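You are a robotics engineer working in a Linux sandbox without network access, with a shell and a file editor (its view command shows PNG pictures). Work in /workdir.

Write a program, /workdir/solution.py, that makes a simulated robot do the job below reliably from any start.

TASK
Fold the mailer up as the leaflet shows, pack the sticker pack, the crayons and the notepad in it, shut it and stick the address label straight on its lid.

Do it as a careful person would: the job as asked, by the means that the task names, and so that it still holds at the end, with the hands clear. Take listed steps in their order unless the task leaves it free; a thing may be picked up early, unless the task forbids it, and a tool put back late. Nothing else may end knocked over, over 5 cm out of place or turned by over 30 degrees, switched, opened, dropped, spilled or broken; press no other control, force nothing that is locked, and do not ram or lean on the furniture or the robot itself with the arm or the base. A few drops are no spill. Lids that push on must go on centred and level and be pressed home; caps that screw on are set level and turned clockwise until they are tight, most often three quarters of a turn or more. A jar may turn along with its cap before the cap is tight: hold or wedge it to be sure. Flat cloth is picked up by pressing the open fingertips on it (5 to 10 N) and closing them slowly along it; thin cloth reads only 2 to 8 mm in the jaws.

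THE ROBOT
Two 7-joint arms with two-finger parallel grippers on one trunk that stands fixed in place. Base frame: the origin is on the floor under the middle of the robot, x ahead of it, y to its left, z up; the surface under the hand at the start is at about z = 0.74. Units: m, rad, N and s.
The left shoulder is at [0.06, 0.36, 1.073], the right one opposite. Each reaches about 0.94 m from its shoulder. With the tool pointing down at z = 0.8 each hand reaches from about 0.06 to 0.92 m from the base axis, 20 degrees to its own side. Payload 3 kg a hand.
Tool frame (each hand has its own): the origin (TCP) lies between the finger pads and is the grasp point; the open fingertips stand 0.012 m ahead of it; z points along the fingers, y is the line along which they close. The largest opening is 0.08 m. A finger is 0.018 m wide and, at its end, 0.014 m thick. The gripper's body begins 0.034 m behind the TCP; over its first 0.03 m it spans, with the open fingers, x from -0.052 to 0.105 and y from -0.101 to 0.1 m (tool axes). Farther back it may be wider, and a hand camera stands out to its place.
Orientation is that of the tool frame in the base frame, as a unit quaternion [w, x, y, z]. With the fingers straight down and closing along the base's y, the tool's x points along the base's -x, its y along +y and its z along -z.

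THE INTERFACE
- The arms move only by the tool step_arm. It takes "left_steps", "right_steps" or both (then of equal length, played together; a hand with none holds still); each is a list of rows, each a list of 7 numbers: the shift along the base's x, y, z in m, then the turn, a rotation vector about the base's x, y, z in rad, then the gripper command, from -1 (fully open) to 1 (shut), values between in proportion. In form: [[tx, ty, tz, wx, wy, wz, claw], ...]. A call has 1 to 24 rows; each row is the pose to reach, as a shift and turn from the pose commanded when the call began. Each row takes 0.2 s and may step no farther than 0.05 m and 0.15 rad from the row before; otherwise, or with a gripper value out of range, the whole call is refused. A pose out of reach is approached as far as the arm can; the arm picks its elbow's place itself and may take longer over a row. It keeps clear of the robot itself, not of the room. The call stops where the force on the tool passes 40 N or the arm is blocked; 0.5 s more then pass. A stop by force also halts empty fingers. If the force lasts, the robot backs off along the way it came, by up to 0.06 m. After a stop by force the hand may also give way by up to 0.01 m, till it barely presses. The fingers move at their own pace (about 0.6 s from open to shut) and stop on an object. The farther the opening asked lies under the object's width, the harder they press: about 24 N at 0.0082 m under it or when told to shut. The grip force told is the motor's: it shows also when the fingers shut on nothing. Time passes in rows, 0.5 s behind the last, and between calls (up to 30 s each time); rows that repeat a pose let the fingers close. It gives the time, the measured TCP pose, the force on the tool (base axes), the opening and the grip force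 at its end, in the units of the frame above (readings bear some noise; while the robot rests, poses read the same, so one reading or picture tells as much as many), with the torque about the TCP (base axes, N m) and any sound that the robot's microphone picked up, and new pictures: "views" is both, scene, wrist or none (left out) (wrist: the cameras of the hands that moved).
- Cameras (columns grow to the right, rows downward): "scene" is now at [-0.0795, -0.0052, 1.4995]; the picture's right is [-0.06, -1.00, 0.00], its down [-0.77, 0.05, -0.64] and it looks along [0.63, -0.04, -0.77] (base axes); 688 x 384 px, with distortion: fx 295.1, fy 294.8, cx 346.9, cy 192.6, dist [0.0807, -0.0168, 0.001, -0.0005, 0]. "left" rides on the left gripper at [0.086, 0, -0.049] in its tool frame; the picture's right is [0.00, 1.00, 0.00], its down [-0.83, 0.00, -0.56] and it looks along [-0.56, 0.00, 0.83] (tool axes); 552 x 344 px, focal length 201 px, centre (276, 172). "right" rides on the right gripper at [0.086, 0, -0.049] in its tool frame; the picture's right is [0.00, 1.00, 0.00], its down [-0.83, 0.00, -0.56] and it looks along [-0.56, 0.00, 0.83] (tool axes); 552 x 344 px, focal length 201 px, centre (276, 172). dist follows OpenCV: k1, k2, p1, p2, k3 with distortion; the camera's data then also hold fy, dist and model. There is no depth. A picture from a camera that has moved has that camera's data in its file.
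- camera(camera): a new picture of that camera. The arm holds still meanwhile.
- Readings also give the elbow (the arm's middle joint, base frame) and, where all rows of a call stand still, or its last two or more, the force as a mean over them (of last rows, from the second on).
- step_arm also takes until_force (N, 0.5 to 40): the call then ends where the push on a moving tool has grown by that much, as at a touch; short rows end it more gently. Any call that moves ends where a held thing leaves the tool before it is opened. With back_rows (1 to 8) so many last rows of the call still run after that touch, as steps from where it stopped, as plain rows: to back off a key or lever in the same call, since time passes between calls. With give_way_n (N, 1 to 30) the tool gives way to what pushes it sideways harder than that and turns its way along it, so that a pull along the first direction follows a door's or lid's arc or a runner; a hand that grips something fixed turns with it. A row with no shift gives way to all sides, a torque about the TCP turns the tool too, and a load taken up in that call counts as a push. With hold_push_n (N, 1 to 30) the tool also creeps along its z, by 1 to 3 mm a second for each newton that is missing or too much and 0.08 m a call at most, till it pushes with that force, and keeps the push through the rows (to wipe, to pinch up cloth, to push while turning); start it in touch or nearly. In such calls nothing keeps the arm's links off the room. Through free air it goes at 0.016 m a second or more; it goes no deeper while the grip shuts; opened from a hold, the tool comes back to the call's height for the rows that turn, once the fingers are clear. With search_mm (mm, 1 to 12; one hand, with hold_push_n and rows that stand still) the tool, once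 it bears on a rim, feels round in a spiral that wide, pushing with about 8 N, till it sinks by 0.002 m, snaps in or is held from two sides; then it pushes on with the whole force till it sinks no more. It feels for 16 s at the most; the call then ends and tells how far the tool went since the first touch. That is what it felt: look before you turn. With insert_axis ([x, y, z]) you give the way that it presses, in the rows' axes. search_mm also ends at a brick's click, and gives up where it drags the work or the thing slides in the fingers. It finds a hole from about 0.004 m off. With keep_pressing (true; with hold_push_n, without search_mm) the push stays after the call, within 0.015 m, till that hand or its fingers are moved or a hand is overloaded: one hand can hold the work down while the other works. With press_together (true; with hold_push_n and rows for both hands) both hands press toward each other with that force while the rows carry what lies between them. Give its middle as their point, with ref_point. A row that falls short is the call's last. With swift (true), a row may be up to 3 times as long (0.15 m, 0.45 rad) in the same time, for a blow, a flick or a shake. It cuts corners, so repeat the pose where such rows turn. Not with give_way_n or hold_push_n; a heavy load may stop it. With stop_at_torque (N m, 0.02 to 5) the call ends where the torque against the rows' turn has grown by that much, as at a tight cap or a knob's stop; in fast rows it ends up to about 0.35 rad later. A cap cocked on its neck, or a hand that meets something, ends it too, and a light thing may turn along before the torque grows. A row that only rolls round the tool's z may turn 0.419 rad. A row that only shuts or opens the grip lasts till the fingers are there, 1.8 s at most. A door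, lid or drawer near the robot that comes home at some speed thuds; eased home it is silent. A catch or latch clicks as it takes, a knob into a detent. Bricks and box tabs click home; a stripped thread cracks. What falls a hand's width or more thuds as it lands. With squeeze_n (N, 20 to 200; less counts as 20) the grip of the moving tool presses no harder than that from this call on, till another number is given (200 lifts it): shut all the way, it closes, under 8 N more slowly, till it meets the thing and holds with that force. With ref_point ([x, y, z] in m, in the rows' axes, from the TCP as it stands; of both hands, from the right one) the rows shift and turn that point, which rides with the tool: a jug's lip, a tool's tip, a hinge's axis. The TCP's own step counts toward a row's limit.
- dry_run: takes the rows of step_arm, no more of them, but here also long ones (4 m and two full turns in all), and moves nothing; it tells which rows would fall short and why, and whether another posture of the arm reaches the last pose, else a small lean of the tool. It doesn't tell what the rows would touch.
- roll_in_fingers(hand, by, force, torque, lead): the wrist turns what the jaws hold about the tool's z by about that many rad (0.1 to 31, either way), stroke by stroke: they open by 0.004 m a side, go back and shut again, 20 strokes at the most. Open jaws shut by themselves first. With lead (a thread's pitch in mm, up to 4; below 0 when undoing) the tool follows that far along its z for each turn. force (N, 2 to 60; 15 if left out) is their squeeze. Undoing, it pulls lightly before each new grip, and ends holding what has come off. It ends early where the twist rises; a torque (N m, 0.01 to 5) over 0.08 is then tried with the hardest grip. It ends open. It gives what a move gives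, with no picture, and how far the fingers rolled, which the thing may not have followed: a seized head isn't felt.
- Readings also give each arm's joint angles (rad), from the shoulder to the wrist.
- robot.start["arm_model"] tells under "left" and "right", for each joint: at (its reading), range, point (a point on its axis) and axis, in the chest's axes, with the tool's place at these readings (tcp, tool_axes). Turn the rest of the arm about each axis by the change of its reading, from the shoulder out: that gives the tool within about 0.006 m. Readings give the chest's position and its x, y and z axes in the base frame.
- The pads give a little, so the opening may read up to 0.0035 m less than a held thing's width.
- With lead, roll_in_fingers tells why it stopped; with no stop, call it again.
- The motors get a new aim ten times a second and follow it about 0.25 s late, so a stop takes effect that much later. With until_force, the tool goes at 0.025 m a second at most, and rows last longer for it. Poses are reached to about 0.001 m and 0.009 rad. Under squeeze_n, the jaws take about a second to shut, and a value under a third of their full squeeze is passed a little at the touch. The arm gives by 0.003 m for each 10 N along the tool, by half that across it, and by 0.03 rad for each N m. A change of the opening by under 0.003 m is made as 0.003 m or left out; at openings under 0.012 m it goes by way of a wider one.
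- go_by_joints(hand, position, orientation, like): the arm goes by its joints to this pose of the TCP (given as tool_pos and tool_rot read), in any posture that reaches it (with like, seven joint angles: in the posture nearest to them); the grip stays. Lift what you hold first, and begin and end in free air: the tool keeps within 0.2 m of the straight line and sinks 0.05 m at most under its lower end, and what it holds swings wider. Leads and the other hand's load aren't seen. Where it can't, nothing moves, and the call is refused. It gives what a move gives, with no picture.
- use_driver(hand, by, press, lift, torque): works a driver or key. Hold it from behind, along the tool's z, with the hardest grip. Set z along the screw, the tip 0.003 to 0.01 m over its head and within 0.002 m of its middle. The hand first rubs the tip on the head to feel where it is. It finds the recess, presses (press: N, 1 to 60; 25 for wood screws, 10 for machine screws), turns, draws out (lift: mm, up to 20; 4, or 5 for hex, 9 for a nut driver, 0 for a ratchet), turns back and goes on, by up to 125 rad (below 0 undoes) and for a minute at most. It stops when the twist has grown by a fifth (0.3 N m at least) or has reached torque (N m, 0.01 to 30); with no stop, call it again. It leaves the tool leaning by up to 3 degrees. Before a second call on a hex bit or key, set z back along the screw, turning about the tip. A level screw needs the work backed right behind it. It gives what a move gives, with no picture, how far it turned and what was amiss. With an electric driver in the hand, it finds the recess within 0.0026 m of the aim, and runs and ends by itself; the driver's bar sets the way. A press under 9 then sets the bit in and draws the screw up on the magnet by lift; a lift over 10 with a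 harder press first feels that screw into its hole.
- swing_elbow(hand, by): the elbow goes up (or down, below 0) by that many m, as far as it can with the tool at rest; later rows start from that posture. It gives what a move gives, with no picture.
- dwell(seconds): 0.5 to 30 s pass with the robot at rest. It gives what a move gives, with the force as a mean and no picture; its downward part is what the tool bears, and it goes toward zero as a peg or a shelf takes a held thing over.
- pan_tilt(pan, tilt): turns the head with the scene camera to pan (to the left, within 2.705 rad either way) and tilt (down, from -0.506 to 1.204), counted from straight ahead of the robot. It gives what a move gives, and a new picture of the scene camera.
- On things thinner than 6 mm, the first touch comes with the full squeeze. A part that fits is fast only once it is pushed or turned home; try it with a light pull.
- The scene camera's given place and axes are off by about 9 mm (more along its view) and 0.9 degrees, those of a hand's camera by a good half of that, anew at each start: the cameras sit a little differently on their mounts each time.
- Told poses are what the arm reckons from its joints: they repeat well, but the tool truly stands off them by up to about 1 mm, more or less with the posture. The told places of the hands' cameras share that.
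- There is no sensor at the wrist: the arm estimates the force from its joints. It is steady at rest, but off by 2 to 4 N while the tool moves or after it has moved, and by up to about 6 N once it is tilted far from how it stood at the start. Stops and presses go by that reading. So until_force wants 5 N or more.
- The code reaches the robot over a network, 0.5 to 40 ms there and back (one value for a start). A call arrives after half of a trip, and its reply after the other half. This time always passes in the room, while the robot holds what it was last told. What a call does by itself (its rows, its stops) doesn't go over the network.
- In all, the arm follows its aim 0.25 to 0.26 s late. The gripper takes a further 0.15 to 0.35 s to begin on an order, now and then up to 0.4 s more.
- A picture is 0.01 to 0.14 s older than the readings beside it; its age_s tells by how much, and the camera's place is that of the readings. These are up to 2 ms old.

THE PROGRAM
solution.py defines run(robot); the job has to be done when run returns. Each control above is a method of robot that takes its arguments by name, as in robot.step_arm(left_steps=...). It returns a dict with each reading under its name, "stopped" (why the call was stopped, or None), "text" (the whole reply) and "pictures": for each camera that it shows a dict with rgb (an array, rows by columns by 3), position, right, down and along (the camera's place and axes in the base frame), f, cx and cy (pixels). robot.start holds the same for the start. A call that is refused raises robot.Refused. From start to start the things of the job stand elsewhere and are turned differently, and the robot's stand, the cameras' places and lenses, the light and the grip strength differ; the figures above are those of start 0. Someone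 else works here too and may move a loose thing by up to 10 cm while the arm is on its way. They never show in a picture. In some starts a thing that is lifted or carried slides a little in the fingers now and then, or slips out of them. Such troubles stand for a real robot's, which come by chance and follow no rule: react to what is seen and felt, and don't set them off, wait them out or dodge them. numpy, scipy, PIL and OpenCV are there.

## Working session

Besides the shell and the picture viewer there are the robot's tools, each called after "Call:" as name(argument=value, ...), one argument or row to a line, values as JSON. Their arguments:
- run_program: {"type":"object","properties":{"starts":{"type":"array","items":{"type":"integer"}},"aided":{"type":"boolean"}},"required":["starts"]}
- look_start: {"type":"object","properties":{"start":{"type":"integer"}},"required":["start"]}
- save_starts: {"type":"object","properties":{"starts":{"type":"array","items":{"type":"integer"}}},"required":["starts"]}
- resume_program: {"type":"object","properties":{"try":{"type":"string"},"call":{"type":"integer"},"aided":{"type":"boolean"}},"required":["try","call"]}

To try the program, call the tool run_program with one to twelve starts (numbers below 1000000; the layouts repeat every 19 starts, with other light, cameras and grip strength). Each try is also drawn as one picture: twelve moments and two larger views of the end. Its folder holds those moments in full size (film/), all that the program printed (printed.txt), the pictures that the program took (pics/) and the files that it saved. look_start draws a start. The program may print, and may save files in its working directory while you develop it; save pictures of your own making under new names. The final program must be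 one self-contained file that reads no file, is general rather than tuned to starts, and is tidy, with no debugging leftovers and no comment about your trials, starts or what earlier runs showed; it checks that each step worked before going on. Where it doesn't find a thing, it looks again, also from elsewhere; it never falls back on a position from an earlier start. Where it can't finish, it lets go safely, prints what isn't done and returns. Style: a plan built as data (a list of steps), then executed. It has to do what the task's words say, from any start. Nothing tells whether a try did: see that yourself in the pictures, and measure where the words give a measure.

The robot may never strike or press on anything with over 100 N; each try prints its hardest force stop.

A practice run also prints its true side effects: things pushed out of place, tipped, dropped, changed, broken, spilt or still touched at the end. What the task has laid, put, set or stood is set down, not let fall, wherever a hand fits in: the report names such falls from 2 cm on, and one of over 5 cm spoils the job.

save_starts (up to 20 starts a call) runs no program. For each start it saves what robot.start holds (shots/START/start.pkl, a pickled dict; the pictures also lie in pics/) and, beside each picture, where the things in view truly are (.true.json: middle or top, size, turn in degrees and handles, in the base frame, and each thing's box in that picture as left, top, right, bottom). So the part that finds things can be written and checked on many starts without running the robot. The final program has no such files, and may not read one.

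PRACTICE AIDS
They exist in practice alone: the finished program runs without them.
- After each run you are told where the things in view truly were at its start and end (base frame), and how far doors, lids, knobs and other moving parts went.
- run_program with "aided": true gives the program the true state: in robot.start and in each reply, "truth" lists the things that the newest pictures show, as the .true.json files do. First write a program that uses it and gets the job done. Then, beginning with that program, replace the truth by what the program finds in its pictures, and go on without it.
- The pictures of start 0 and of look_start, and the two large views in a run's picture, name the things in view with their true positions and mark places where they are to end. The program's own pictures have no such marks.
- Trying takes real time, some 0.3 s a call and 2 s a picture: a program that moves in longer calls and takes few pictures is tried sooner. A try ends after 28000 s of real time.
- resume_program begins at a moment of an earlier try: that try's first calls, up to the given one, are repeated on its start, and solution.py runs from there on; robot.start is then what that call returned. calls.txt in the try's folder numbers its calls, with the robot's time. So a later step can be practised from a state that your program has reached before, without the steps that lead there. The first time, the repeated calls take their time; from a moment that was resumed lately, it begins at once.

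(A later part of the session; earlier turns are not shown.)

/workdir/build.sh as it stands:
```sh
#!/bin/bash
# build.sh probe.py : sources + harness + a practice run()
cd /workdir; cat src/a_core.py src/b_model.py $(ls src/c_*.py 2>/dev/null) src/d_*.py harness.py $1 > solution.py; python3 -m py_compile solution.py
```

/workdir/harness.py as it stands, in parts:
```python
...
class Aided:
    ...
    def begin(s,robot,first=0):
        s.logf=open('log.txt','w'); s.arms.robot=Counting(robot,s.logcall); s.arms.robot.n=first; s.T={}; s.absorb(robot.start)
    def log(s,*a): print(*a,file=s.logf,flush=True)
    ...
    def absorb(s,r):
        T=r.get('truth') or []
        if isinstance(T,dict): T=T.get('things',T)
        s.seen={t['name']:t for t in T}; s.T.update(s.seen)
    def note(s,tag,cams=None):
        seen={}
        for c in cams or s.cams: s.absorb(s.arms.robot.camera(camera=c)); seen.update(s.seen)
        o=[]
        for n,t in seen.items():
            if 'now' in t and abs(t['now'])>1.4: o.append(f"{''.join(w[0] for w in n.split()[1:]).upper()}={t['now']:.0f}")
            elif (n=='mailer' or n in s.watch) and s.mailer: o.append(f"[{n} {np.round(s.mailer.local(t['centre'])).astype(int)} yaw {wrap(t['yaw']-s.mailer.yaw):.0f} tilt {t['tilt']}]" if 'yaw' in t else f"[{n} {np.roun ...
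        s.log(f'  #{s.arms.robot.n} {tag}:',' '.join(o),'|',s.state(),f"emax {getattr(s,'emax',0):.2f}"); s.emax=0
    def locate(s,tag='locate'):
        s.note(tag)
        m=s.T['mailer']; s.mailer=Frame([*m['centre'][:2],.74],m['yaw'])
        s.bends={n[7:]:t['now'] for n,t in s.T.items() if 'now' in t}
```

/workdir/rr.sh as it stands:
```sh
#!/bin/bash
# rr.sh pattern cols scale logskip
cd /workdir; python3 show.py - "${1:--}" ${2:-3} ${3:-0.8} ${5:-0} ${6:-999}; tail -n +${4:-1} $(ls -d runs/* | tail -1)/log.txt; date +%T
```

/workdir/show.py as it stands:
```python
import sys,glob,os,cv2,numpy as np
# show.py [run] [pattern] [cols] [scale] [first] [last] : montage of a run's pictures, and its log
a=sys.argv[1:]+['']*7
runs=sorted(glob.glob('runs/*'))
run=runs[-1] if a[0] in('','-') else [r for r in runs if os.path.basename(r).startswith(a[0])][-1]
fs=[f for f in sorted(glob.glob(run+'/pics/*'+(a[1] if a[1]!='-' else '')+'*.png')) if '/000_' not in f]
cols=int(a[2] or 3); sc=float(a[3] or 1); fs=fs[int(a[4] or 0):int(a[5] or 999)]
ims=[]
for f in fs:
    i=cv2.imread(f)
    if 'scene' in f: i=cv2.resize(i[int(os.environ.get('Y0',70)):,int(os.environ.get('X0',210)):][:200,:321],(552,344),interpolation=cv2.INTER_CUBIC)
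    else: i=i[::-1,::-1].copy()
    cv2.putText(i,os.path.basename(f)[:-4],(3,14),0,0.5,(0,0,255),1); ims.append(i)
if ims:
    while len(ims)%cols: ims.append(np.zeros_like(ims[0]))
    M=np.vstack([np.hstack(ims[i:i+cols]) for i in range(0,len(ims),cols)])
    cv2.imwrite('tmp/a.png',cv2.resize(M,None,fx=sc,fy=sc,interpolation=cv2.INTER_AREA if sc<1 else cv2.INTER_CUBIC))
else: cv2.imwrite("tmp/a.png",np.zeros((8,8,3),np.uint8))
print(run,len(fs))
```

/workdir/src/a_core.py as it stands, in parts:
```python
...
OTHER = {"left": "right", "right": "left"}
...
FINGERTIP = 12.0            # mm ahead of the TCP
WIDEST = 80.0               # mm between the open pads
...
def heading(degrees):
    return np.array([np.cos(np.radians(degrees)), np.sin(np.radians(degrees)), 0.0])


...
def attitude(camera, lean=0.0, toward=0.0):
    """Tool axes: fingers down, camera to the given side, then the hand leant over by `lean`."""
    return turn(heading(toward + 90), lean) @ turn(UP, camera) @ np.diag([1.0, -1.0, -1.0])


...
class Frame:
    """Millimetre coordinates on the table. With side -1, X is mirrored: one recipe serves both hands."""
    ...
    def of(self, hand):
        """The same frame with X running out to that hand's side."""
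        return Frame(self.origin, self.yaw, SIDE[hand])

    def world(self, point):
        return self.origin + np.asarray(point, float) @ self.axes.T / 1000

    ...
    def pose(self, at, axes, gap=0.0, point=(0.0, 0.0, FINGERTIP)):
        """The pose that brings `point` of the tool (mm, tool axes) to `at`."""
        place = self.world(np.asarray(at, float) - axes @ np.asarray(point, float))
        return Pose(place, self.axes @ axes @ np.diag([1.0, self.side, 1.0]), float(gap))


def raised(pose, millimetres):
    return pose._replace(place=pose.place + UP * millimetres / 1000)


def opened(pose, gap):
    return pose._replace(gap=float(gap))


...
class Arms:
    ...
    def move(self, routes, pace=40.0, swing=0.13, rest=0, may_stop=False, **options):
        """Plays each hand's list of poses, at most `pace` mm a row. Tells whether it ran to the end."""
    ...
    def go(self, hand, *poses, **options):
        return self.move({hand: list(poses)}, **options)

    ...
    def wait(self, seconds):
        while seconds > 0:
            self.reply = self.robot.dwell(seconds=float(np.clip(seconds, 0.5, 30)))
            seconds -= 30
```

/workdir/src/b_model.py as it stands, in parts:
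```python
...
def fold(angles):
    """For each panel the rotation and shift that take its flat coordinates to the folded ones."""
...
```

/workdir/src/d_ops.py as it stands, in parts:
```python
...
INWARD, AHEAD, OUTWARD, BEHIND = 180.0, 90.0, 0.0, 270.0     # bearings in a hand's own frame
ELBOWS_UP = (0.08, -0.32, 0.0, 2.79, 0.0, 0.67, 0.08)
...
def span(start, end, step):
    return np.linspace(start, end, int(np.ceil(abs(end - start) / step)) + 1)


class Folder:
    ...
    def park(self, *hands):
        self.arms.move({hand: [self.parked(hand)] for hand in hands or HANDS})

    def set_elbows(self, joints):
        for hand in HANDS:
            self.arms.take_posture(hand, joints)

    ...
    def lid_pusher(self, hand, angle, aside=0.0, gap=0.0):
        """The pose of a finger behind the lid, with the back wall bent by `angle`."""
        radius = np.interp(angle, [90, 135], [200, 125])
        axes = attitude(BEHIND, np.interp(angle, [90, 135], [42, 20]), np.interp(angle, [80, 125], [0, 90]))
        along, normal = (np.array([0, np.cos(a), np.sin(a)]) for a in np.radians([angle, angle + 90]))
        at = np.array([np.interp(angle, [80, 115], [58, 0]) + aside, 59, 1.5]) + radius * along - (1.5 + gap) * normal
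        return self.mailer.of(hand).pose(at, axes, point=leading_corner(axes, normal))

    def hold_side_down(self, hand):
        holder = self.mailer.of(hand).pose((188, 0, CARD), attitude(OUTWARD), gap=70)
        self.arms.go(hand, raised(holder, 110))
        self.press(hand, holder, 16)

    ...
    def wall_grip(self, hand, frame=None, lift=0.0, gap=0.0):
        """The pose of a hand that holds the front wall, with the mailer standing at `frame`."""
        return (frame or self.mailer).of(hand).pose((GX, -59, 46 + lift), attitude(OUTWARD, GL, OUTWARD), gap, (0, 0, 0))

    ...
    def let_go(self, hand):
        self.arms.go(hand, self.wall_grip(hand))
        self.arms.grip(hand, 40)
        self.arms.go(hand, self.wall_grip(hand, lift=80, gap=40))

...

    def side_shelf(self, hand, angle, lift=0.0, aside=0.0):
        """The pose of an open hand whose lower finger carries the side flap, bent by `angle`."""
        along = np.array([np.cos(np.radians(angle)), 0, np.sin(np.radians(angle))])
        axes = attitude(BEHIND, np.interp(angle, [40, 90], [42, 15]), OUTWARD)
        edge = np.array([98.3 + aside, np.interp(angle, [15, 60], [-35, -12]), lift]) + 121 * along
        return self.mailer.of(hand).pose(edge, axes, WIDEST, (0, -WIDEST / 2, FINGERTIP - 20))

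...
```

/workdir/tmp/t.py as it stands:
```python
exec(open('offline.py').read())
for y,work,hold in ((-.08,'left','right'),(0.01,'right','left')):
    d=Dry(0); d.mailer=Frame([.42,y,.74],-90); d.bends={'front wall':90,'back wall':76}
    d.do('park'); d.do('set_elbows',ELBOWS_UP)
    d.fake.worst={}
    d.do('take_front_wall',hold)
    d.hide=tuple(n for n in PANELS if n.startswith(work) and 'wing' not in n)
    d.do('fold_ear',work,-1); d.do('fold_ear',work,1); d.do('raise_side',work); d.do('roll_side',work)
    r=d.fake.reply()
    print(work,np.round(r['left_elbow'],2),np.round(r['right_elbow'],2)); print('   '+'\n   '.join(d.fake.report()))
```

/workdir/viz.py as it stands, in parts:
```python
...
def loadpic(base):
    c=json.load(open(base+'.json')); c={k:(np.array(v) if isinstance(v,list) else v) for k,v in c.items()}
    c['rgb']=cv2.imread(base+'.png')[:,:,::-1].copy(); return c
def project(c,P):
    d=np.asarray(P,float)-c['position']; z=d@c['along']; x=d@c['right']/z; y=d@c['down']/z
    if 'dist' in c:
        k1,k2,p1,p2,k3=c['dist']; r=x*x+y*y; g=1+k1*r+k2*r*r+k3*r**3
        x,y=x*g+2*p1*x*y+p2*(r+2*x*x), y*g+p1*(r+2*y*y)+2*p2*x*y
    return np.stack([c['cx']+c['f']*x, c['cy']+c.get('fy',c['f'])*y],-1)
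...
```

```bash
cd /workdir && ./rr.sh left 6 0.46
```

```text
runs/035_start0 16
      99 go_by_joints 187.6 [ 0.1 -0.3  0.   2.8 -0.   0.7  0.1] -0 y0.36
      100 go_by_joints 190.2 [ 0.1 -0.3  0.   2.8 -0.   0.7  0.1] -0 y0.36
  #103 EARS:  | l -330,430,190 F -2,1,2 o0 e36 | r 330,430,190 F 1,0,-1 o0 e36 emax 0.36
      104 step_arm 191.9 [ 0.1 -0.3  0.   2.8 -0.   0.7  0.1] -0 y0.36
      105 step_arm 193.0 [ 0.1 -0.3  0.   2.8 -0.   0.7  0.1] -0 y0.36
      106 step_arm 194.1 [ 0.1 -0.3  0.   2.8 -0.   0.7  0.1] -0 y0.36
      107 step_arm 195.3 [ 0.1 -0.3  0.   2.8 -0.   0.7  0.1] -0 y0.36
      108 go_by_joints 196.2 [ 0.1 -0.3  0.   2.8 -0.   0.7  0.1] -0 y0.36
      109 go_by_joints 196.9 [ 0.1 -0.3  0.   2.8 -0.   0.7  0.1] -0 y0.36
      110 go_by_joints 197.7 [ 0.1 -0.3  0.   2.8 -0.   0.7  0.1] -0 y0.36
      111 go_by_joints 198.4 [ 0.1 -0.3  0.   2.8 -0.   0.7  0.1] -0 y0.36
      112 go_by_joints 199.1 [ 0.1 -0.3  0.   2.8 -0.   0.7  0.1] -0 y0.36
      113 step_arm 200.2 [ 0.1 -0.3  0.   2.8 -0.   0.7  0.1] -0 y0.36
      114 step_arm 202.1 [ 0.1 -0.3  0.   2.8 -0.   0.7  0.1] -0 y0.36
  #117 pinched: [mailer [1 0 2] yaw 0 tilt 0] FW=90 BW=76 | l -411,23,190 F -1,0,2 o0 e36 | r 75,-59,34 F -0,0,-0 o3 e22 emax 0.36
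      118 step_arm 203.9 [ 0.1 -0.3  0.   2.8 -0.   0.7  0.1] -0 y0.36
  #121 carried: [mailer [1 0 2] yaw 0 tilt 0] FW=90 BW=76 | l -410,10,190 F -1,1,2 o0 e36 | r 76,-59,34 F -0,-1,9 o3 e22 emax 0.36
      122 step_arm 205.2 [ 0.3 -0.2  0.2  2.9  0.1  0.5  0. ] -2 y0.34
      123 step_arm 206.4 [ 0.5 -0.   0.3  2.8  0.   0.4  0.1] -0 y0.30
      124 step_arm 207.5 [ 0.6  0.3  0.2  2.7 -0.3  0.2  0.3] 3 y0.26
      125 step_arm 211.8 [ 0.6  0.4  0.2  2.4 -0.3  0.4  0.3] 5 y0.23
  #128 ear: [mailer [1 0 2] yaw 0 tilt 0] FW=90 BW=76 LFE=132 | l -75,-17,36 F -2,0,-1 o0 e23 | r 76,-59,34 F 1,-1,8 o3 e22 emax 0.34
      129 step_arm 213.6 [ 0.5  0.4  0.2  2.5 -0.3  0.3  0.2] 4 y0.26
      130 step_arm 214.7 [ 0.4  0.2  0.3  2.6 -0.1  0.4  0.1] 3 y0.29
      131 step_arm 215.8 [ 0.1  0.2  0.5  2.6  0.2  0.3 -0.6] 6 y0.31
      132 step_arm 216.9 [-0.3  0.3  0.8  2.5  0.5  0.2 -1.3] 14 y0.35
      133 step_arm 218.0 [-0.6  0.6  1.1  2.4  0.5  0.2 -1.7] 27 y0.42
      134 step_arm 219.1 [-0.4  0.8  0.9  2.4  0.4  0.1 -1.7] 33 y0.41
      135 step_arm 221.8 [-0.3  0.7  0.9  2.5  0.6 -0.1 -1.4] 32 y0.37
      136 step_arm 223.1 [ 0.3  0.5  0.4  2.4  0.7  0.1 -0.9] 11 y0.27
      137 step_arm 224.7 [ 0.5  0.4  0.2  2.4  0.4  0.2 -0.1] 5 y0.24
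      138 step_arm 226.5 [ 0.6  0.4  0.1  2.3 -0.   0.3  0.6] 2 y0.23
      139 step_arm 228.2 [ 0.5  0.5  0.2  2.3 -0.3  0.4  0.9] 6 y0.24
  #142 ear: [mailer [2 0 1] yaw 0 tilt 0] LBE=126 LFE=69 FW=90 BW=70 | l -81,23,36 F -0,0,1 o0 e24 | r 76,-59,34 F 2,1,7 o3 e22 emax 0.42
      143 step_arm 229.6 [ 0.3  0.5  0.4  2.4 -0.3  0.2  0.5] 10 y0.28
      144 step_arm 230.7 [-0.   0.5  0.6  2.4 -0.3  0.1  0.1] 17 y0.32
      145 step_arm 232.2 [-0.3  0.7  0.7  2.5 -0.6 -0.  -0.3] 27 y0.38
      146 step_arm 233.1 [-0.5  0.9  0.8  2.5 -0.7 -0.1 -0.5] 36 y0.44
      147 step_arm 234.2 [-0.7  0.8  1.   2.5 -0.7  0.1 -0.5] 40 y0.48
      148 swing_elbow 237.1 [-0.   0.4  0.6  2.4  1.3  0.3 -2. ] 13 y0.32
  #151 ears: [mailer [1 0 2] yaw 0 tilt 0] LBE=66 FW=90 LFE=69 | l -143,48,79 F -0,1,-1 o0 e32 | r 76,-59,33 F 1,0,7 o3 e22 emax 0.48
      152 step_arm 238.2 [-0.1  0.3  0.6  2.5  1.4  0.4 -1.8] 10 y0.32
      153 step_arm 239.4 [-0.1  0.2  0.6  2.6  1.5  0.5 -1.5] 7 y0.33
      154 step_arm 240.6 [-0.1  0.1  0.6  2.7  1.6  0.6 -1.2] 4 y0.33
      155 step_arm 242.0 [-0.2  0.1  0.6  2.7  1.6  0.6 -1. ] 2 y0.33
      156 step_arm 243.7 [-0.1  0.3  0.6  2.6  1.7  0.5 -1.3] 10 y0.34
  #159 lifted: [mailer [ 1 -7 26] yaw 0 tilt 24] FW=66 LFE=69 LBE=65 | l -211,-34,42 F -1,-1,-2 o80 e34 | r 76,-59,82 F -0,0,-2 o3 e30 emax 0.34
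      160 step_arm 245.2 [-0.1  0.4  0.6  2.6  1.8  0.4 -1.3] 12 y0.33
      161 step_arm 247.2 [-0.1  0.3  0.6  2.6  1.8  0.4 -1.2] 11 y0.32
  #164 hooked: [mailer [1 1 2] yaw 0 tilt 1] LIW=8 LWT=9 FW=89 LFE=69 LOW=10 LBE=65 | l -168,-32,53 F 0,-1,-3 o80 e32 | r 75,-59,34 F 0,0,6 o3 e22 emax 0.33
      165 step_arm 251.5 [0.4 0.2 0.4 2.5 0.4 0.3 0.4] 6 y0.27
      166 step_arm 253.3 [0.3 0.3 0.5 2.4 0.2 0.3 0.6] 8 y0.28
  #169 up: [mailer [1 0 2] yaw 0 tilt 0] FW=90 LFE=69 LBE=65 BW=70 | l -47,-12,112 F -2,1,-0 o80 e28 | r 75,-59,33 F 1,1,8 o3 e22 emax 0.28
      170 step_arm 255.3 [-0.8  0.7  1.3  2.7  0.6 -0.1 -0.2] 39 y0.45
      171 swing_elbow 257.3 [-0.2  0.3  0.9  2.6  1.6  0.3 -0.9] 11 y0.33
      172 step_arm 258.4 [-0.3  0.2  0.8  2.6  1.6  0.5 -1.1] 10 y0.34
  #175 rest: [mailer [1 0 2] yaw 0 tilt 0] FW=90 LWT=32 LFE=69 LOW=5 LBE=65 | l -175,-23,86 F 1,0,-2 o80 e34 | r 75,-59,33 F 2,-0,8 o3 e22 emax 0.45
      176 step_arm 259.8 [-0.1  0.1  0.7  2.7  0.7  0.3 -0. ] 3 y0.31
      177 step_arm 261.3 [-0.   0.2  0.5  2.7  0.3  0.1  0.2] 7 y0.32
      178 step_arm 263.6 [0.2 0.2 0.5 2.6 0.2 0.3 0.4] 4 y0.30
      179 step_arm 265.3 [0.2 0.2 0.5 2.6 0.2 0.3 0.5] 5 y0.30
  #182 roll: [mailer [ 1 -1  2] yaw 0 tilt 0] FW=90 LFE=69 LBE=65 LWT=32 LOW=5 | l -134,-12,100 F -1,-2,-1 o42 e30 | r 75,-59,33 F 1,-1,8 o3 e22 emax 0.32
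      183 step_arm 266.6 [0.3 0.2 0.5 2.6 0.2 0.3 0.6] 5 y0.29
  #186 roll: [mailer [ 1 -1  1] yaw 0 tilt 0] FW=90 LFE=69 LBE=65 LOW=5 LWT=32 | l -118,-12,98 F -1,1,-1 o42 e29 | r 75,-59,33 F 1,-1,8 o3 e22 emax 0.29
      187 step_arm 268.0 [0.3 0.2 0.4 2.5 0.1 0.3 0.6] 6 y0.28
  #190 roll: [mailer [ 1 -1  2] yaw 0 tilt 0] LFE=69 FW=90 LBE=65 LOW=5 LWT=32 | l -103,-12,90 F 1,1,-0 o42 e28 | r 75,-59,33 F 2,-1,9 o3 e22 emax 0.28
      191 step_arm 269.5 [0.4 0.3 0.4 2.5 0.  0.2 0.7] 7 y0.27
  #194 roll: [mailer [ 1 -1  2] yaw 0 tilt 0] LFE=69 FW=90 LBE=65 LOW=5 LWT=32 | l -87,-12,75 F -1,1,0 o42 e27 | r 75,-59,33 F 1,-0,8 o3 e22 emax 0.27
      195 step_arm 270.9 [0.4 0.4 0.3 2.5 0.  0.2 0.7] 7 y0.26
  #198 roll: [mailer [ 1 -1  2] yaw 0 tilt 0] LFE=69 LBE=65 FW=90 LOW=5 LWT=32 BW=70 | l -80,-12,58 F 0,0,-2 o42 e26 | r 75,-59,33 F 1,-1,8 o3 e22 emax 0.26
      199 step_arm 272.3 [0.4 0.4 0.3 2.5 0.  0.2 0.7] 7 y0.25
  #202 roll: [mailer [ 1 -1  1] yaw 0 tilt 0] LFE=70 LBE=65 FW=92 LWT=32 BW=70 | l -79,-11,50 F -1,-1,18 o41 e25 | r 75,-58,33 F 0,3,8 o3 e22 emax 0.25
      203 step_arm 273.4 [ 0.5  0.4  0.3  2.4 -0.   0.2  0.7] 6 y0.25
203 t=273 l -78,-9,50 F -1,3,6 o42 e25 | r 76,-58,33 F 2,1,1 o3 e22 stopped in row 3 (left hand): the force on the tool passed its limit a 
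12:15:35
```

View /workdir/tmp/a.png

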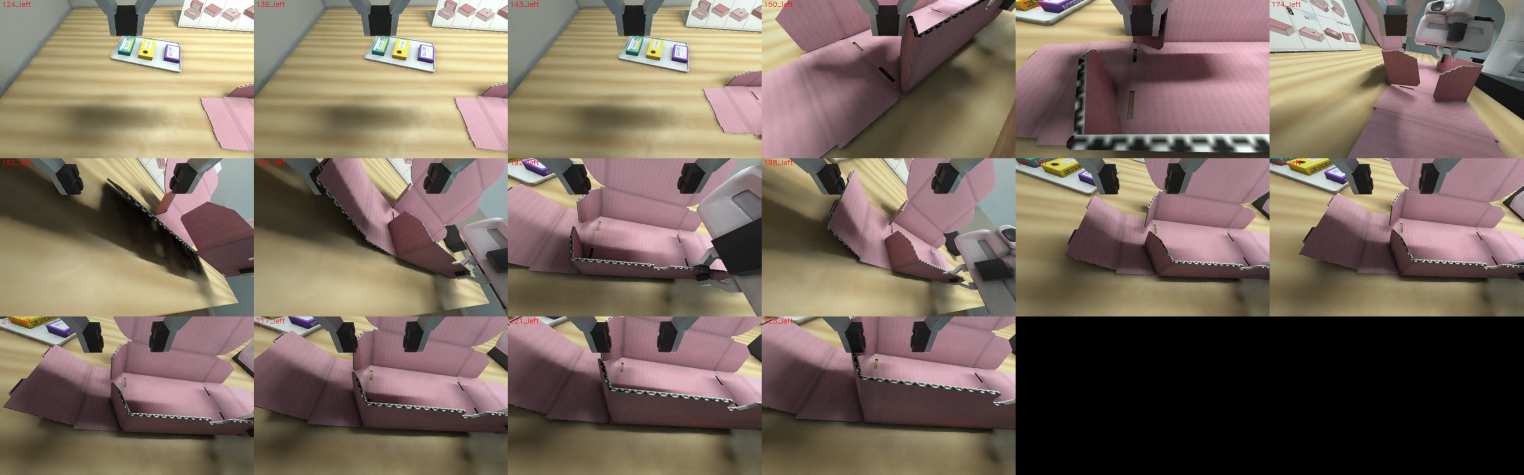

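```bash
cd /workdir && python3 - <<'E'
s=open('src/d_ops.py').read()
a=s.index('    def side_shelf')
s=s[:a]+'''    def side_shelf(self, hand, tip, lean=42.0, gap=WIDEST, along=-35.0):
        """The pose of an open hand, leaning outward, with the outer finger's tip at `tip` (X, height)."""
        return self.mailer.of(hand).pose((tip[0], along, tip[1]), attitude(BEHIND, lean, OUTWARD), gap, (0, -gap / 2, FINGERTIP))

    def side_pusher(self, hand, angle):
        """The pose of the outer finger just above the outer wall, bent by `angle`."""
        tip = (98.3, 0) + 58 * heading(angle)[:2] + 27 * heading(angle + 36)[:2]
        return self.side_shelf(hand, tip, *(np.interp(angle, [25, 85], v) for v in ([42, 22], [WIDEST, 55], [-30, -5])))

    def roller(self, hand, pad, height, gap):
        """The pose with the inner finger's pad at X = `pad` and its tip at that height."""
        axes = attitude(BEHIND, 10, OUTWARD)
        return self.mailer.of(hand).pose((pad, -12, height), axes, gap, (0, gap / 2, FINGERTIP))

    def raise_side(self, hand):
        arms, helper = self.arms, OTHER[hand]
        aside = self.side_shelf(hand, (240, 15))
        arms.go(hand, raised(aside, 60))
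        arms.move({hand: [aside], helper: [self.wall_grip(helper, lift=48)]}, pace=12, rest=1)
        arms.go(hand, self.side_shelf(hand, (205, 15)), pace=8)
        arms.move({helper: [self.wall_grip(helper, lift=-3)], hand: [self.side_shelf(hand, (197, 27))]}, pace=8)
        self.note("hooked")
        for a, b in ((12, 12), (12, 40), (40, 70), (70, 92)):
            arms.go(hand, *[self.side_pusher(hand, a) for a in span(a, b, 8)], pace=10, rest=1)
            self.note("up")
        arms.go(hand, *[self.side_pusher(hand, a) for a in span(92, 35, 8)], pace=20)
        self.note("rest")

    def roll_side(self, hand):
        arms = self.arms
        arms.go(hand, self.roller(hand, 130, 135, 60), self.roller(hand, 210, 135, 30), self.roller(hand, 210, 68, 30))
        self.note("behind")
        for pad, height in ((165, 78), (125, 84), (102, 79), (88, 68), (80, 58), (68, 46), (62, 28)):
            arms.go(hand, self.roller(hand, pad, height, 30 if pad > 120 else 65), pace=6, rest=1)
            self.note("roll")
        for pad, gap in ((62, 42), (74, 28), (84, 17), (95, 0)):
            arms.go(hand, self.roller(hand, pad, 22, gap), pace=2, rest=2)
            self.note("clamp")
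        arms.go(hand, self.roller(hand, 80, 22, 30), rest=3)
        arms.go(hand, self.roller(hand, 80, 110, 30))
        self.note("open")
'''
open('src/d_ops.py','w').write(s)
E
python3 tmp/t.py
cat > tmp/p.py <<'E'
class J(Aided,Folder): pass
def run(robot):
    j=J(robot); j.begin(robot,148); a=j.arms; j.quiet=True
    j.mailer=Frame([.42,-.08,.74],-90)
    a.aim['right']=j.wall_grip('right',lift=-3); a.aim['left']=opened(a.aim['left'],0)
    j.raise_side('left'); j.roll_side('left')
    j.let_go('right'); j.park(); j.locate('END')
E
python3 - <<'E'
s=open('/workdir/harness.py').read()
s=s.replace("s.T={}; s.absorb(robot.start)","s.T={}; s.absorb(robot.start)")
open('/workdir/harness.py','w').write(s)
E
python3 - <<'E'
import pickle
print(pickle.load(open('/workdir/shots/0/start.pkl','rb')).keys())
E
./build.sh tmp/p.py
```

```text
left [0.18 0.28 1.37] [ 0.25 -0.39  1.33]
   fold_ear l: arms 13 (slab/box), room 5 (l cam/tray), mailer 2 (l box/m left lid wing)
right [0.27 0.36 1.32] [ 0.16 -0.31  1.38]
   fold_ear r: arms 14 (box/slab), mailer 2 (r box/m right lid wing)
dict_keys(['stopped', 'text', 'time', 'left_tool_pos', 'left_tool_rot', 'left_wrist_force', 'left_torque', 'left_opening', 'left_grip_force', 'left_joint angles', 'left_elbow', 'right_tool_pos', 'right_tool_rot', 'right_wrist_force', 'right_torque', 'right_opening', 'right_grip_force', 'right_joint angles', 'right_elbow', 'chest position', 'chest axes', 'head pan, tilt', 'pictures', 'arm_model'])
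```

Call:
resume_program(
  try="035_start0",
  call=148,
  aided=true,
)

```text
start 0: the program crashed; ended at 277 s after 65 calls; force stops 1, the hardest at 42 N; side effects: mailer front is still touched; mailer left inner is still touched; picture: runs/036_start0/film.png
truly, at the start (base frame, m): mailer middle [0.471, -0.109, 0.741], turned -103.0 degrees; sticker pack middle [0.639, 0.254, 0.752], turned -17.0 degrees; mailer inside top [0.475, -0.11, 0.743], turned -103.0 degrees; crayons middle [0.662, 0.329, 0.753], turned -15.0 degrees; notepad middle [0.616, 0.176, 0.752], turned -18.0 degrees; address label middle [0.531, -0.439, 0.815], turned -89.0 degrees; order tray middle [0.64, 0.255, 0.745], turned -17.0 degrees; mailer left inner wall middle [0.516, 0.078, 0.741], turned to 0.0 degrees (shut 90.0, open 0.0); mailer right wall top middle [0.434, -0.264, 0.741], turned to 0.0 degrees (shut 90.0, open 0.0); mailer right outer wall middle [0.441, -0.233, 0.741], turned to -0.0 degrees (shut 90.0, open 0.0); mailer right back ear middle [0.527, -0.247, 0.741], turned to 0.0 degrees (shut 90.0, open 0.0); mailer right inner wall middle [0.426, -0.295, 0.741], turned to 0.0 degrees (shut 90.0, open 0.0); mailer left wall top middle [0.508, 0.047, 0.741], turned to 0.0 degrees (shut 90.0, open 0.0); mailer right front ear middle [0.358, -0.206, 0.741], turned to -0.0 degrees (shut 90.0, open 0.0); mailer right lid wing middle [0.616, -0.255, 0.741], turned to 0.0 degrees (shut 90.0, open 0.0); label feeder middle [0.572, -0.438, 0.777], turned -89.0 degrees
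truly, at the end (base frame, m): mailer middle [0.42, -0.083, 0.741], turned -91.0 degrees; sticker pack middle [0.64, 0.252, 0.752], turned -17.0 degrees; mailer inside top [0.424, -0.083, 0.743], turned -91.0 degrees; crayons middle [0.662, 0.328, 0.753], turned -15.0 degrees; address label middle [0.531, -0.439, 0.815], turned -89.0 degrees; mailer left inner wall middle [0.421, -0.011, 0.792], turned to 97.3 degrees (shut 90.0, open 0.0); mailer left wall top middle [0.421, 0.015, 0.803], turned to 22.6 degrees (shut 90.0, open 0.0); mailer left outer wall middle [0.421, 0.016, 0.771], turned to 88.8 degrees (shut 90.0, open 0.0); mailer left front ear middle [0.388, 0.013, 0.769], turned to 89.5 degrees (shut 90.0, open 0.0); mailer right front ear middle [0.359, -0.203, 0.769], turned to -0.9 degrees (shut 90.0, open 0.0); mailer left back ear middle [0.466, 0.012, 0.777], turned to 89.0 degrees (shut 90.0, open 0.0); mailer front wall middle [0.361, -0.082, 0.77], turned to 89.8 degrees (shut 90.0, open 0.0); mailer right outer wall middle [0.419, -0.21, 0.742], turned to 0.6 degrees (shut 90.0, open 0.0); mailer right wall top middle [0.418, -0.243, 0.742], turned to -0.3 degrees (shut 90.0, open 0.0); mailer back wall middle [0.49, -0.084, 0.769], turned to 68.6 degrees (shut 90.0, open 0.0); mailer right inner wall middle [0.418, -0.275, 0.742], turned to 0.3 degrees (shut 90.0, open 0.0)
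truly, parts that move: mailer left inner wall turns from 90 (shut) to 0 (open) degrees: 0 at the start, 0 to 100.6 on the way, 97.3 at the end; mailer right wall top turns from 90 (shut) to 0 (open) degrees: 0 at the start, -0.3 to 0 on the way, -0.3 at the end; mailer right outer wall turns from 90 (shut) to 0 (open) degrees: -0 at the start, -0 to 1.1 on the way, 0.6 at the end; mailer right back ear turns from 90 (shut) to 0 (open) degrees: 0 at the start, -1.1 to 0 on the way, -1 at the end; mailer right inner wall turns from 90 (shut) to 0 (open) degrees: 0 at the start, 0 to 0.3 on the way, 0.3 at the end; mailer left wall top turns from 90 (shut) to 0 (open) degrees: 0 at the start, 0 to 54.5 on the way, 22.6 at the end; mailer right front ear turns from 90 (shut) to 0 (open) degrees: -0 at the start, -1 to -0 on the way, -0.9 at the end; mailer right lid wing turns from 90 (shut) to 0 (open) degrees: 0 at the start, 0 to 1 on the way, 1 at the end
Traceback (most recent call last):
  File "solution.py", line 565, in run
    j.raise_side('left'); j.roll_side('left')
                          ~~~~~~~~~~~^^^^^^^^
  File "solution.py", line 513, in roll_side
    arms.go(hand, self.roller(hand, pad, 22, gap), pace=2, rest=2)
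    ~~~~~~~^^^^^^^^^^^^^^^^^^^^^^^^^^^^^^^^^^^^^^^^^^^^^^^^^^^^^^^
  File "solution.py", line 214, in go
    return self.move({hand: list(poses)}, **options)
           ~~~~~~~~~^^^^^^^^^^^^^^^^^^^^^^^^^^^^^^^^
  File "solution.py", line 197, in move
    raise Trouble("a move was stopped: " + self.reply["stopped"])
<run_path>.Trouble: a move was stopped: stopped in row 6 (left hand): the force on the tool passed its limit at 42 N (the readings are from after the stop); the commanded pose is now the measured one
```

```bash
cd /workdir && ./rr.sh left 6 0.46
```

```text
runs/036_start0 14
  #158 hooked: [mailer [0 1 3] yaw 0 tilt 1] LIW=8 LWT=10 FW=89 LFE=69 LOW=10 LBE=65 | l -167,-35,54 F 1,-0,-4 o80 e32 | r 75,-59,33 F 1,-1,5 o3 e22 emax 0.34
  #162 up: [mailer [1 2 2] yaw 0 tilt 0] LIW=13 LWT=21 LFE=69 LOW=12 FW=88 LBE=65 | l -144,-30,59 F -3,-2,-2 o80 e32 | r 76,-58,33 F 2,-2,7 o3 e22 emax 0.32
  #166 up: [mailer [2 3 2] yaw -1 tilt 1] LIW=6 LWT=27 LFE=84 FW=89 LOW=39 LBE=65 BW=70 | l -121,-24,86 F -3,-0,-1 o74 e30 | r 76,-58,33 F 2,1,6 o3 e22 emax 0.30
  #170 up: [mailer [2 2 2] yaw -1 tilt 0] LIW=4 LWT=23 LFE=88 LOW=73 FW=89 LBE=82 | l -83,-11,95 F -3,-1,-0 o60 e28 | r 76,-58,33 F 1,2,6 o3 e22 emax 0.28
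  #174 up: [mailer [2 1 2] yaw 0 tilt 0] LIW=8 LWT=34 FW=90 LOW=90 LFE=90 LBE=95 BW=68 | l -56,-5,89 F -3,-1,1 o55 e29 | r 76,-59,33 F 2,1,6 o3 e22 emax 0.29
  #179 rest: [mailer [ 1 -1  2] yaw 0 tilt 0] LWT=16 LFE=86 LOW=43 FW=90 LBE=66 BW=68 | l -125,-26,82 F 0,-1,-3 o76 e30 | r 75,-59,33 F -0,-0,6 o3 e22 emax 0.44
  #184 behind: [mailer [ 1 -1  2] yaw 0 tilt 0] FW=90 LWT=16 LOW=43 LBE=66 LFE=86 BW=68 | l -226,-12,65 F -1,-2,2 o30 e30 | r 75,-59,33 F 0,-2,6 o3 e22 emax 0.30
  #188 roll: [mailer [ 1 -1  1] yaw 0 tilt 0] LIW=4 LWT=21 FW=90 LOW=52 LFE=87 LBE=71 | l -180,-12,76 F -2,1,0 o30 e29 | r 75,-60,33 F -0,-1,6 o3 e22 emax 0.29
  #192 roll: [mailer [ 1 -1  2] yaw 0 tilt 0] LIW=4 LWT=21 LOW=74 FW=90 LFE=88 LBE=82 | l -140,-11,81 F -1,0,-2 o30 e28 | r 75,-59,33 F 0,-1,6 o3 e22 emax 0.28
  #196 roll: [mailer [ 1 -1  1] yaw 0 tilt 0] LWT=23 LIW=4 LOW=90 LFE=90 FW=90 LBE=91 | l -134,-12,75 F -3,1,0 o65 e28 | r 75,-59,33 F 1,-1,6 o3 e22 emax 0.28
  #200 roll: [mailer [ 1 -1  1] yaw 0 tilt 0] LWT=54 LOW=90 LIW=12 LFE=90 LBE=100 FW=90 | l -121,-12,63 F -4,1,2 o64 e27 | r 75,-59,33 F 1,-1,6 o3 e22 emax 0.27
  #204 roll: [mailer [3 0 1] yaw 0 tilt 0] LWT=52 LOW=91 LIW=28 LFE=110 LBE=101 FW=90 | l -115,-11,59 F -15,-3,18 o63 e26 | r 77,-60,33 F 5,-2,4 o3 e22 emax 0.26
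  #208 roll: [mailer [5 0 1] yaw -1 tilt 0] LWT=26 LOW=90 LIW=90 LFE=90 LBE=93 FW=90 | l -98,-9,48 F -2,0,15 o66 e25 | r 78,-59,33 F 8,-2,6 o3 e22 emax 0.25
  #212 roll: [mailer [5 0 1] yaw -1 tilt 0] LWT=20 LOW=90 LIW=101 LFE=90 LBE=92 FW=90 BW=68 | l -89,-8,38 F 1,-1,34 o67 e25 | r 78,-59,33 F 7,-1,5 o3 e22 emax 0.25
213 t=278 l -78,-8,41 F 1,-0,3 o45 e25 | r 77,-60,33 F 0,0,0 o3 e22 stopped in row 6 (left hand): the force on the tool passed its limit a 
12:24:28
```

View /workdir/tmp/a.png

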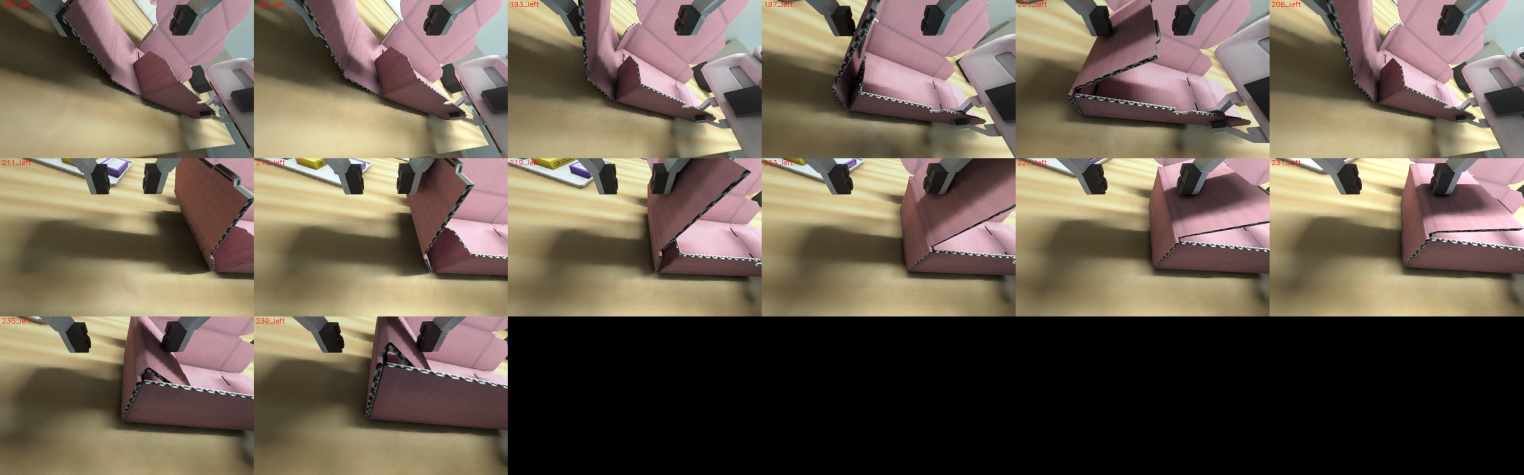

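```bash
cd /workdir && cat > tmp/p.py <<'E'
class J(Aided,Folder): pass
def run(robot):
    j=J(robot); j.begin(robot,98); a=j.arms; j.quiet=True; j.cams=('scene',)
    j.set_elbows(ELBOWS_UP); j.locate()
    j.cams=('scene','right')
    j.hold_side_down('right'); h='left'
    beside=j.lid_pusher(h,76,60,24); a.go(h,raised(beside,70),beside); a.go(h,j.lid_pusher(h,76,0,24),pace=12)
    for t,deep in ((1,143),(60,143),(120,143),(1,160)):
        a.go(h,*[j.lid_pusher(h,x) for x in span(76,deep,8)],pace=20,rest=1); j.note('deep')
        a.wait(t); j.note(f'held {t}')
        a.go(h,*[j.lid_pusher(h,x) for x in span(deep,70,8)],pace=25); j.note('rest')
        a.wait(30); j.note('rest+30')
    a.wait(90); j.note('rest+120')
E
./build.sh tmp/p.py
```

```text
(no output)
```

Call:
resume_program(
  try="030_start0",
  call=98,
  aided=true,
)

```text
start 0: the program ran to its end; ended at 646 s after 85 calls; force stops 0; side effects: mailer right inner is still touched; picture: runs/037_start0/film.png
truly, at the start (base frame, m): mailer middle [0.471, -0.109, 0.741], turned -103.0 degrees; sticker pack middle [0.639, 0.254, 0.752], turned -17.0 degrees; mailer inside top [0.475, -0.11, 0.743], turned -103.0 degrees; crayons middle [0.662, 0.329, 0.753], turned -15.0 degrees; notepad middle [0.616, 0.176, 0.752], turned -18.0 degrees; address label middle [0.531, -0.439, 0.815], turned -89.0 degrees; order tray middle [0.64, 0.255, 0.745], turned -17.0 degrees; mailer left inner wall middle [0.516, 0.078, 0.741], turned to 0.0 degrees (shut 90.0, open 0.0); mailer right wall top middle [0.434, -0.264, 0.741], turned to 0.0 degrees (shut 90.0, open 0.0); mailer right outer wall middle [0.441, -0.233, 0.741], turned to -0.0 degrees (shut 90.0, open 0.0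); mailer right back ear middle [0.527, -0.247, 0.741], turned to 0.0 degrees (shut 90.0, open 0.0); mailer right inner wall middle [0.426, -0.295, 0.741], turned to 0.0 degrees (shut 90.0, open 0.0); mailer left wall top middle [0.508, 0.047, 0.741], turned to 0.0 degrees (shut 90.0, open 0.0); mailer right front ear middle [0.358, -0.206, 0.741], turned to -0.0 degrees (shut 90.0, open 0.0); mailer right lid wing middle [0.616, -0.255, 0.741], turned to 0.0 degrees (shut 90.0, open 0.0); label feeder middle [0.572, -0.438, 0.777], turned -89.0 degrees
truly, at the end (base frame, m): mailer middle [0.375, -0.078, 0.741], turned -92.0 degrees; sticker pack middle [0.64, 0.252, 0.752], turned -17.0 degrees; mailer inside top [0.379, -0.078, 0.743], turned -92.0 degrees; crayons middle [0.662, 0.328, 0.753], turned -15.0 degrees; notepad middle [0.613, 0.167, 0.752], turned -19.0 degrees; address label middle [0.531, -0.439, 0.815], turned -89.0 degrees; mailer right inner wall middle [0.366, -0.27, 0.741], turned to 0.4 degrees (shut 90.0, open 0.0); mailer right wall top middle [0.368, -0.238, 0.741], turned to -0.4 degrees (shut 90.0, open 0.0); mailer right outer wall middle [0.369, -0.205, 0.741], turned to -0.0 degrees (shut 90.0, open 0.0); mailer right front ear middle [0.304, -0.196, 0.768], turned to -0.6 degrees (shut 90.0, open 0.0); mailer right back ear middle [0.434, -0.202, 0.769], turned to -5.6 degrees (shut 90.0, open 0.0); mailer tuck flap middle [0.43, -0.08, 0.939], turned to 0.0 degrees (shut 90.0, open 0.0); mailer left lid wing middle [0.44, 0.028, 0.858], turned to -0.1 degrees (shut 90.0, open 0.0); mailer lid middle [0.436, -0.081, 0.857], turned to 9.4 degrees (shut 90.0, open 0.0); mailer right lid wing middle [0.43, -0.189, 0.858], turned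 to 1.2 degrees (shut 90.0, open 0.0); mailer left back ear middle [0.444, 0.04, 0.769], turned to -5.6 degrees (shut 90.0, open 0.0)
truly, parts that move: mailer left inner wall turns from 90 (shut) to 0 (open) degrees: 0 at the start, 0 to 0 on the way, -0 at the end; mailer right wall top turns from 90 (shut) to 0 (open) degrees: 0 at the start, -0.4 to 0 on the way, -0.4 at the end; mailer right outer wall turns from 90 (shut) to 0 (open) degrees: -0 at the start, -0.1 to -0 on the way, -0 at the end; mailer right back ear turns from 90 (shut) to 0 (open) degrees: 0 at the start, -18.3 to 0 on the way, -5.6 at the end; mailer right inner wall turns from 90 (shut) to 0 (open) degrees: 0 at the start, 0 to 0.4 on the way, 0.4 at the end; mailer left wall top turns from 90 (shut) to 0 (open) degrees: 0 at the start, 0 to 0 on the way, 0 at the end; mailer right front ear turns from 90 (shut) to 0 (open) degrees: -0 at the start, -1 to -0 on the way, -0.6 at the end; mailer right lid wing turns from 90 (shut) to 0 (open) degrees: 0 at the start, -1 to 1.4 on the way, 1.2 at the end
```

```bash
cd /workdir && ./rr.sh scene 6 0.46
```

```text
runs/037_start0 18
  #101 locate:  | l -330,430,190 F -2,1,1 o0 e36 | r 330,430,189 F 1,1,-1 o0 e36 emax 0.36
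  #115 deep: [mailer [0 0 2] yaw 0 tilt 0] L=10 FW=81 RBE=-2 BW=137 | l 0,-31,75 F -1,2,2 o0 e20 | r 188,0,3 F 2,0,14 o69 e30 emax 0.36
  #118 held 1: [mailer [0 0 2] yaw 0 tilt 0] L=10 FW=81 RBE=-4 BW=137 | l 0,-31,75 F -1,1,2 o0 e20 | r 188,0,3 F 3,0,15 o69 e30 emax 0.20
  #123 rest: [mailer [0 0 2] yaw 0 tilt 0] | l -68,138,181 F -1,-0,-2 o0 e28 | r 188,1,3 F 2,0,14 o69 e30 emax 0.29
  #126 rest+30: [mailer [0 0 2] yaw 0 tilt 0] | l -68,138,181 F -1,-0,-2 o0 e28 | r 188,1,3 F 2,1,14 o69 e30 emax 0.28
  #131 deep: [mailer [ 0 -1  2] yaw 1 tilt 0] L=10 FW=81 RBE=-3 BW=137 | l 0,-31,75 F -0,2,0 o0 e20 | r 188,1,3 F 2,0,15 o69 e30 emax 0.27
  #135 held 60: [mailer [ 0 -1  2] yaw 1 tilt 0] L=9 FW=81 RBE=-4 BW=137 | l 0,-31,76 F -1,0,1 o0 e20 | r 188,1,3 F 2,1,14 o69 e30 emax 0.20
  #140 rest: [mailer [ 0 -1  1] yaw 1 tilt 0] | l -67,138,181 F -1,-0,-4 o0 e28 | r 188,1,3 F 2,0,15 o69 e30 emax 0.29
  #143 rest+30: [mailer [ 0 -1  2] yaw 1 tilt 0] | l -67,138,181 F -1,-1,-4 o0 e28 | r 187,1,3 F 2,1,14 o69 e30 emax 0.28
  #148 deep: [mailer [-1 -1  2] yaw 1 tilt 0] L=10 FW=81 RBE=-3 BW=137 | l 0,-31,76 F 1,1,-1 o0 e20 | r 187,1,3 F 2,1,14 o69 e30 emax 0.27
  #154 held 120: [mailer [-1 -1  2] yaw 1 tilt 0] L=9 FW=81 RBE=-4 BW=137 | l 0,-31,75 F 1,-1,0 o0 e20 | r 187,1,3 F 2,1,14 o69 e30 emax 0.20
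  #159 rest: [mailer [-1 -1  2] yaw 1 tilt 0] | l -68,138,180 F -2,-3,-0 o0 e28 | r 187,1,3 F -0,-0,14 o69 e30 emax 0.29
  #162 rest+30: [mailer [-1 -1  1] yaw 1 tilt 0] | l -68,137,180 F -2,-3,-0 o0 e28 | r 187,1,3 F -0,-0,14 o69 e30 emax 0.28
  #167 deep: [mailer [-1 -5  1] yaw 2 tilt 0] L=23 FW=79 RBE=-8 BW=142 | l 1,-50,55 F -1,9,18 o0 e19 | r 187,0,4 F 1,-0,14 o69 e30 emax 0.27
  #170 held 1: [mailer [-1 -5  1] yaw 2 tilt 0] L=18 FW=78 RBE=-18 BW=145 | l 1,-52,54 F -1,6,16 o0 e19 | r 187,0,4 F 0,-0,14 o69 e30 emax 0.19
  #175 rest: [mailer [-1 -5  2] yaw 2 tilt 0] RBE=-6 L=10 LBE=-6 | l -67,138,180 F -0,0,-0 o0 e28 | r 187,0,4 F -0,-1,15 o69 e30 emax 0.29
  #178 rest+30: [mailer [-1 -5  1] yaw 2 tilt 0] RBE=-6 L=10 LBE=-6 | l -67,138,180 F -0,-0,-0 o0 e28 | r 187,0,4 F 0,-0,14 o69 e30 emax 0.28
  #183 rest+120: [mailer [-1 -4  1] yaw 2 tilt 0] RBE=-6 L=9 LBE=-6 | l -67,138,180 F -0,-0,0 o0 e28 | r 188,1,4 F 0,0,15 o69 e30 emax 0.28
12:42:50
```

```bash
cd /workdir && ls runs/037_start0/pics | head -8; python3 - <<'E'
import json,glob
for f in sorted(glob.glob('/workdir/runs/037_start0/pics/*scene.true.json')):
    d=json.load(open(f)); T={t['name']:t for t in d['things']}
    print(f[-20:-10],d['time_s'],[(n,T[n]['centre'],T[n].get('now')) for n in ('mailer','mailer tuck flap','mailer lid','mailer back wall') if n in T])
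E
tail -5 runs/037_start0/calls.txt; cat runs/037_start0/printed.txt | tail -3; ls -l --time-style=full-iso runs/037_start0/pics/*scene.png | awk '{print $7,$9}' | head -30
```

```text
120_right.json
120_right.png
123_scene.json
123_scene.png
137_scene.json
137_scene.png
138_right.json
138_right.png
179 584.6 s dwell
180 615.1 s dwell
181 645.6 s dwell
182 645.6 s camera
183 645.6 s camera
00:00:00.000000000 runs/037_start0/pics/123_scene.png
00:00:00.000000000 runs/037_start0/pics/137_scene.png
00:00:00.000000000 runs/037_start0/pics/140_scene.png
00:00:00.000000000 runs/037_start0/pics/145_scene.png
00:00:00.000000000 runs/037_start0/pics/149_scene.png
00:00:00.000000000 runs/037_start0/pics/154_scene.png
00:00:00.000000000 runs/037_start0/pics/160_scene.png
00:00:00.000000000 runs/037_start0/pics/165_scene.png
00:00:00.000000000 runs/037_start0/pics/169_scene.png
00:00:00.000000000 runs/037_start0/pics/174_scene.png
00:00:00.000000000 runs/037_start0/pics/184_scene.png
00:00:00.000000000 runs/037_start0/pics/189_scene.png
00:00:00.000000000 runs/037_start0/pics/193_scene.png
00:00:00.000000000 runs/037_start0/pics/198_scene.png
00:00:00.000000000 runs/037_start0/pics/201_scene.png
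00:00:00.000000000 runs/037_start0/pics/206_scene.png
00:00:00.000000000 runs/037_start0/pics/210_scene.png
00:00:00.000000000 runs/037_start0/pics/217_scene.png
```

```bash
cd /workdir && cat > tmp/t3.py <<'E'
exec(open('offline.py').read())
from viz import *
ims=[]
for n,b in ((123,79),(145,79),(149,79),(165,79),(169,79),(189,79),(193,79),(210,84)):
    c=loadpic(f'runs/037_start0/pics/{n}_scene'); im=c['rgb'].astype(float)
    pink=(im[...,0]-im[...,1]>18)&(im[...,2]>im[...,1]-4)
    sub=(im[...,0]-im[...,1]+np.minimum(0,im[...,2]-im[...,1]))[140:175,345:375].mean(1)
    k=np.argmax(sub>15); print(n,140+k-(sub[k]-15)/(sub[k]-sub[k-1]))
F=Frame([.377,-.078,.74],-93)
for b in (70,76,79,82,85,90):
    A,t=fold({'back wall':b,'lid':1})['tuck flap']; print(b,project(c,F.world(A@[0,283,1.5]+t)))
A,t=fold({'back wall':84.4,'lid':9.4})['tuck flap']; print(project(c,F.world(A@[0,283,1.5]+t)))
E
python3 tmp/t3.py
```

```text
123 154.49468892261
145 154.76831091180867
149 154.71706586826346
165 155.18230088495577
169 155.10326086956522
189 155.17832167832168
193 155.1891418563923
210 167.8404452690167
70 [362.89333825 151.96314764]
76 [363.36944919 155.95346747]
79 [363.60530534 158.33218515]
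82 [363.83833107 160.96549287]
85 [364.06745147 163.85044691]
90 [364.43762145 169.2041116 ]
[364.47180477 170.07492906]
```

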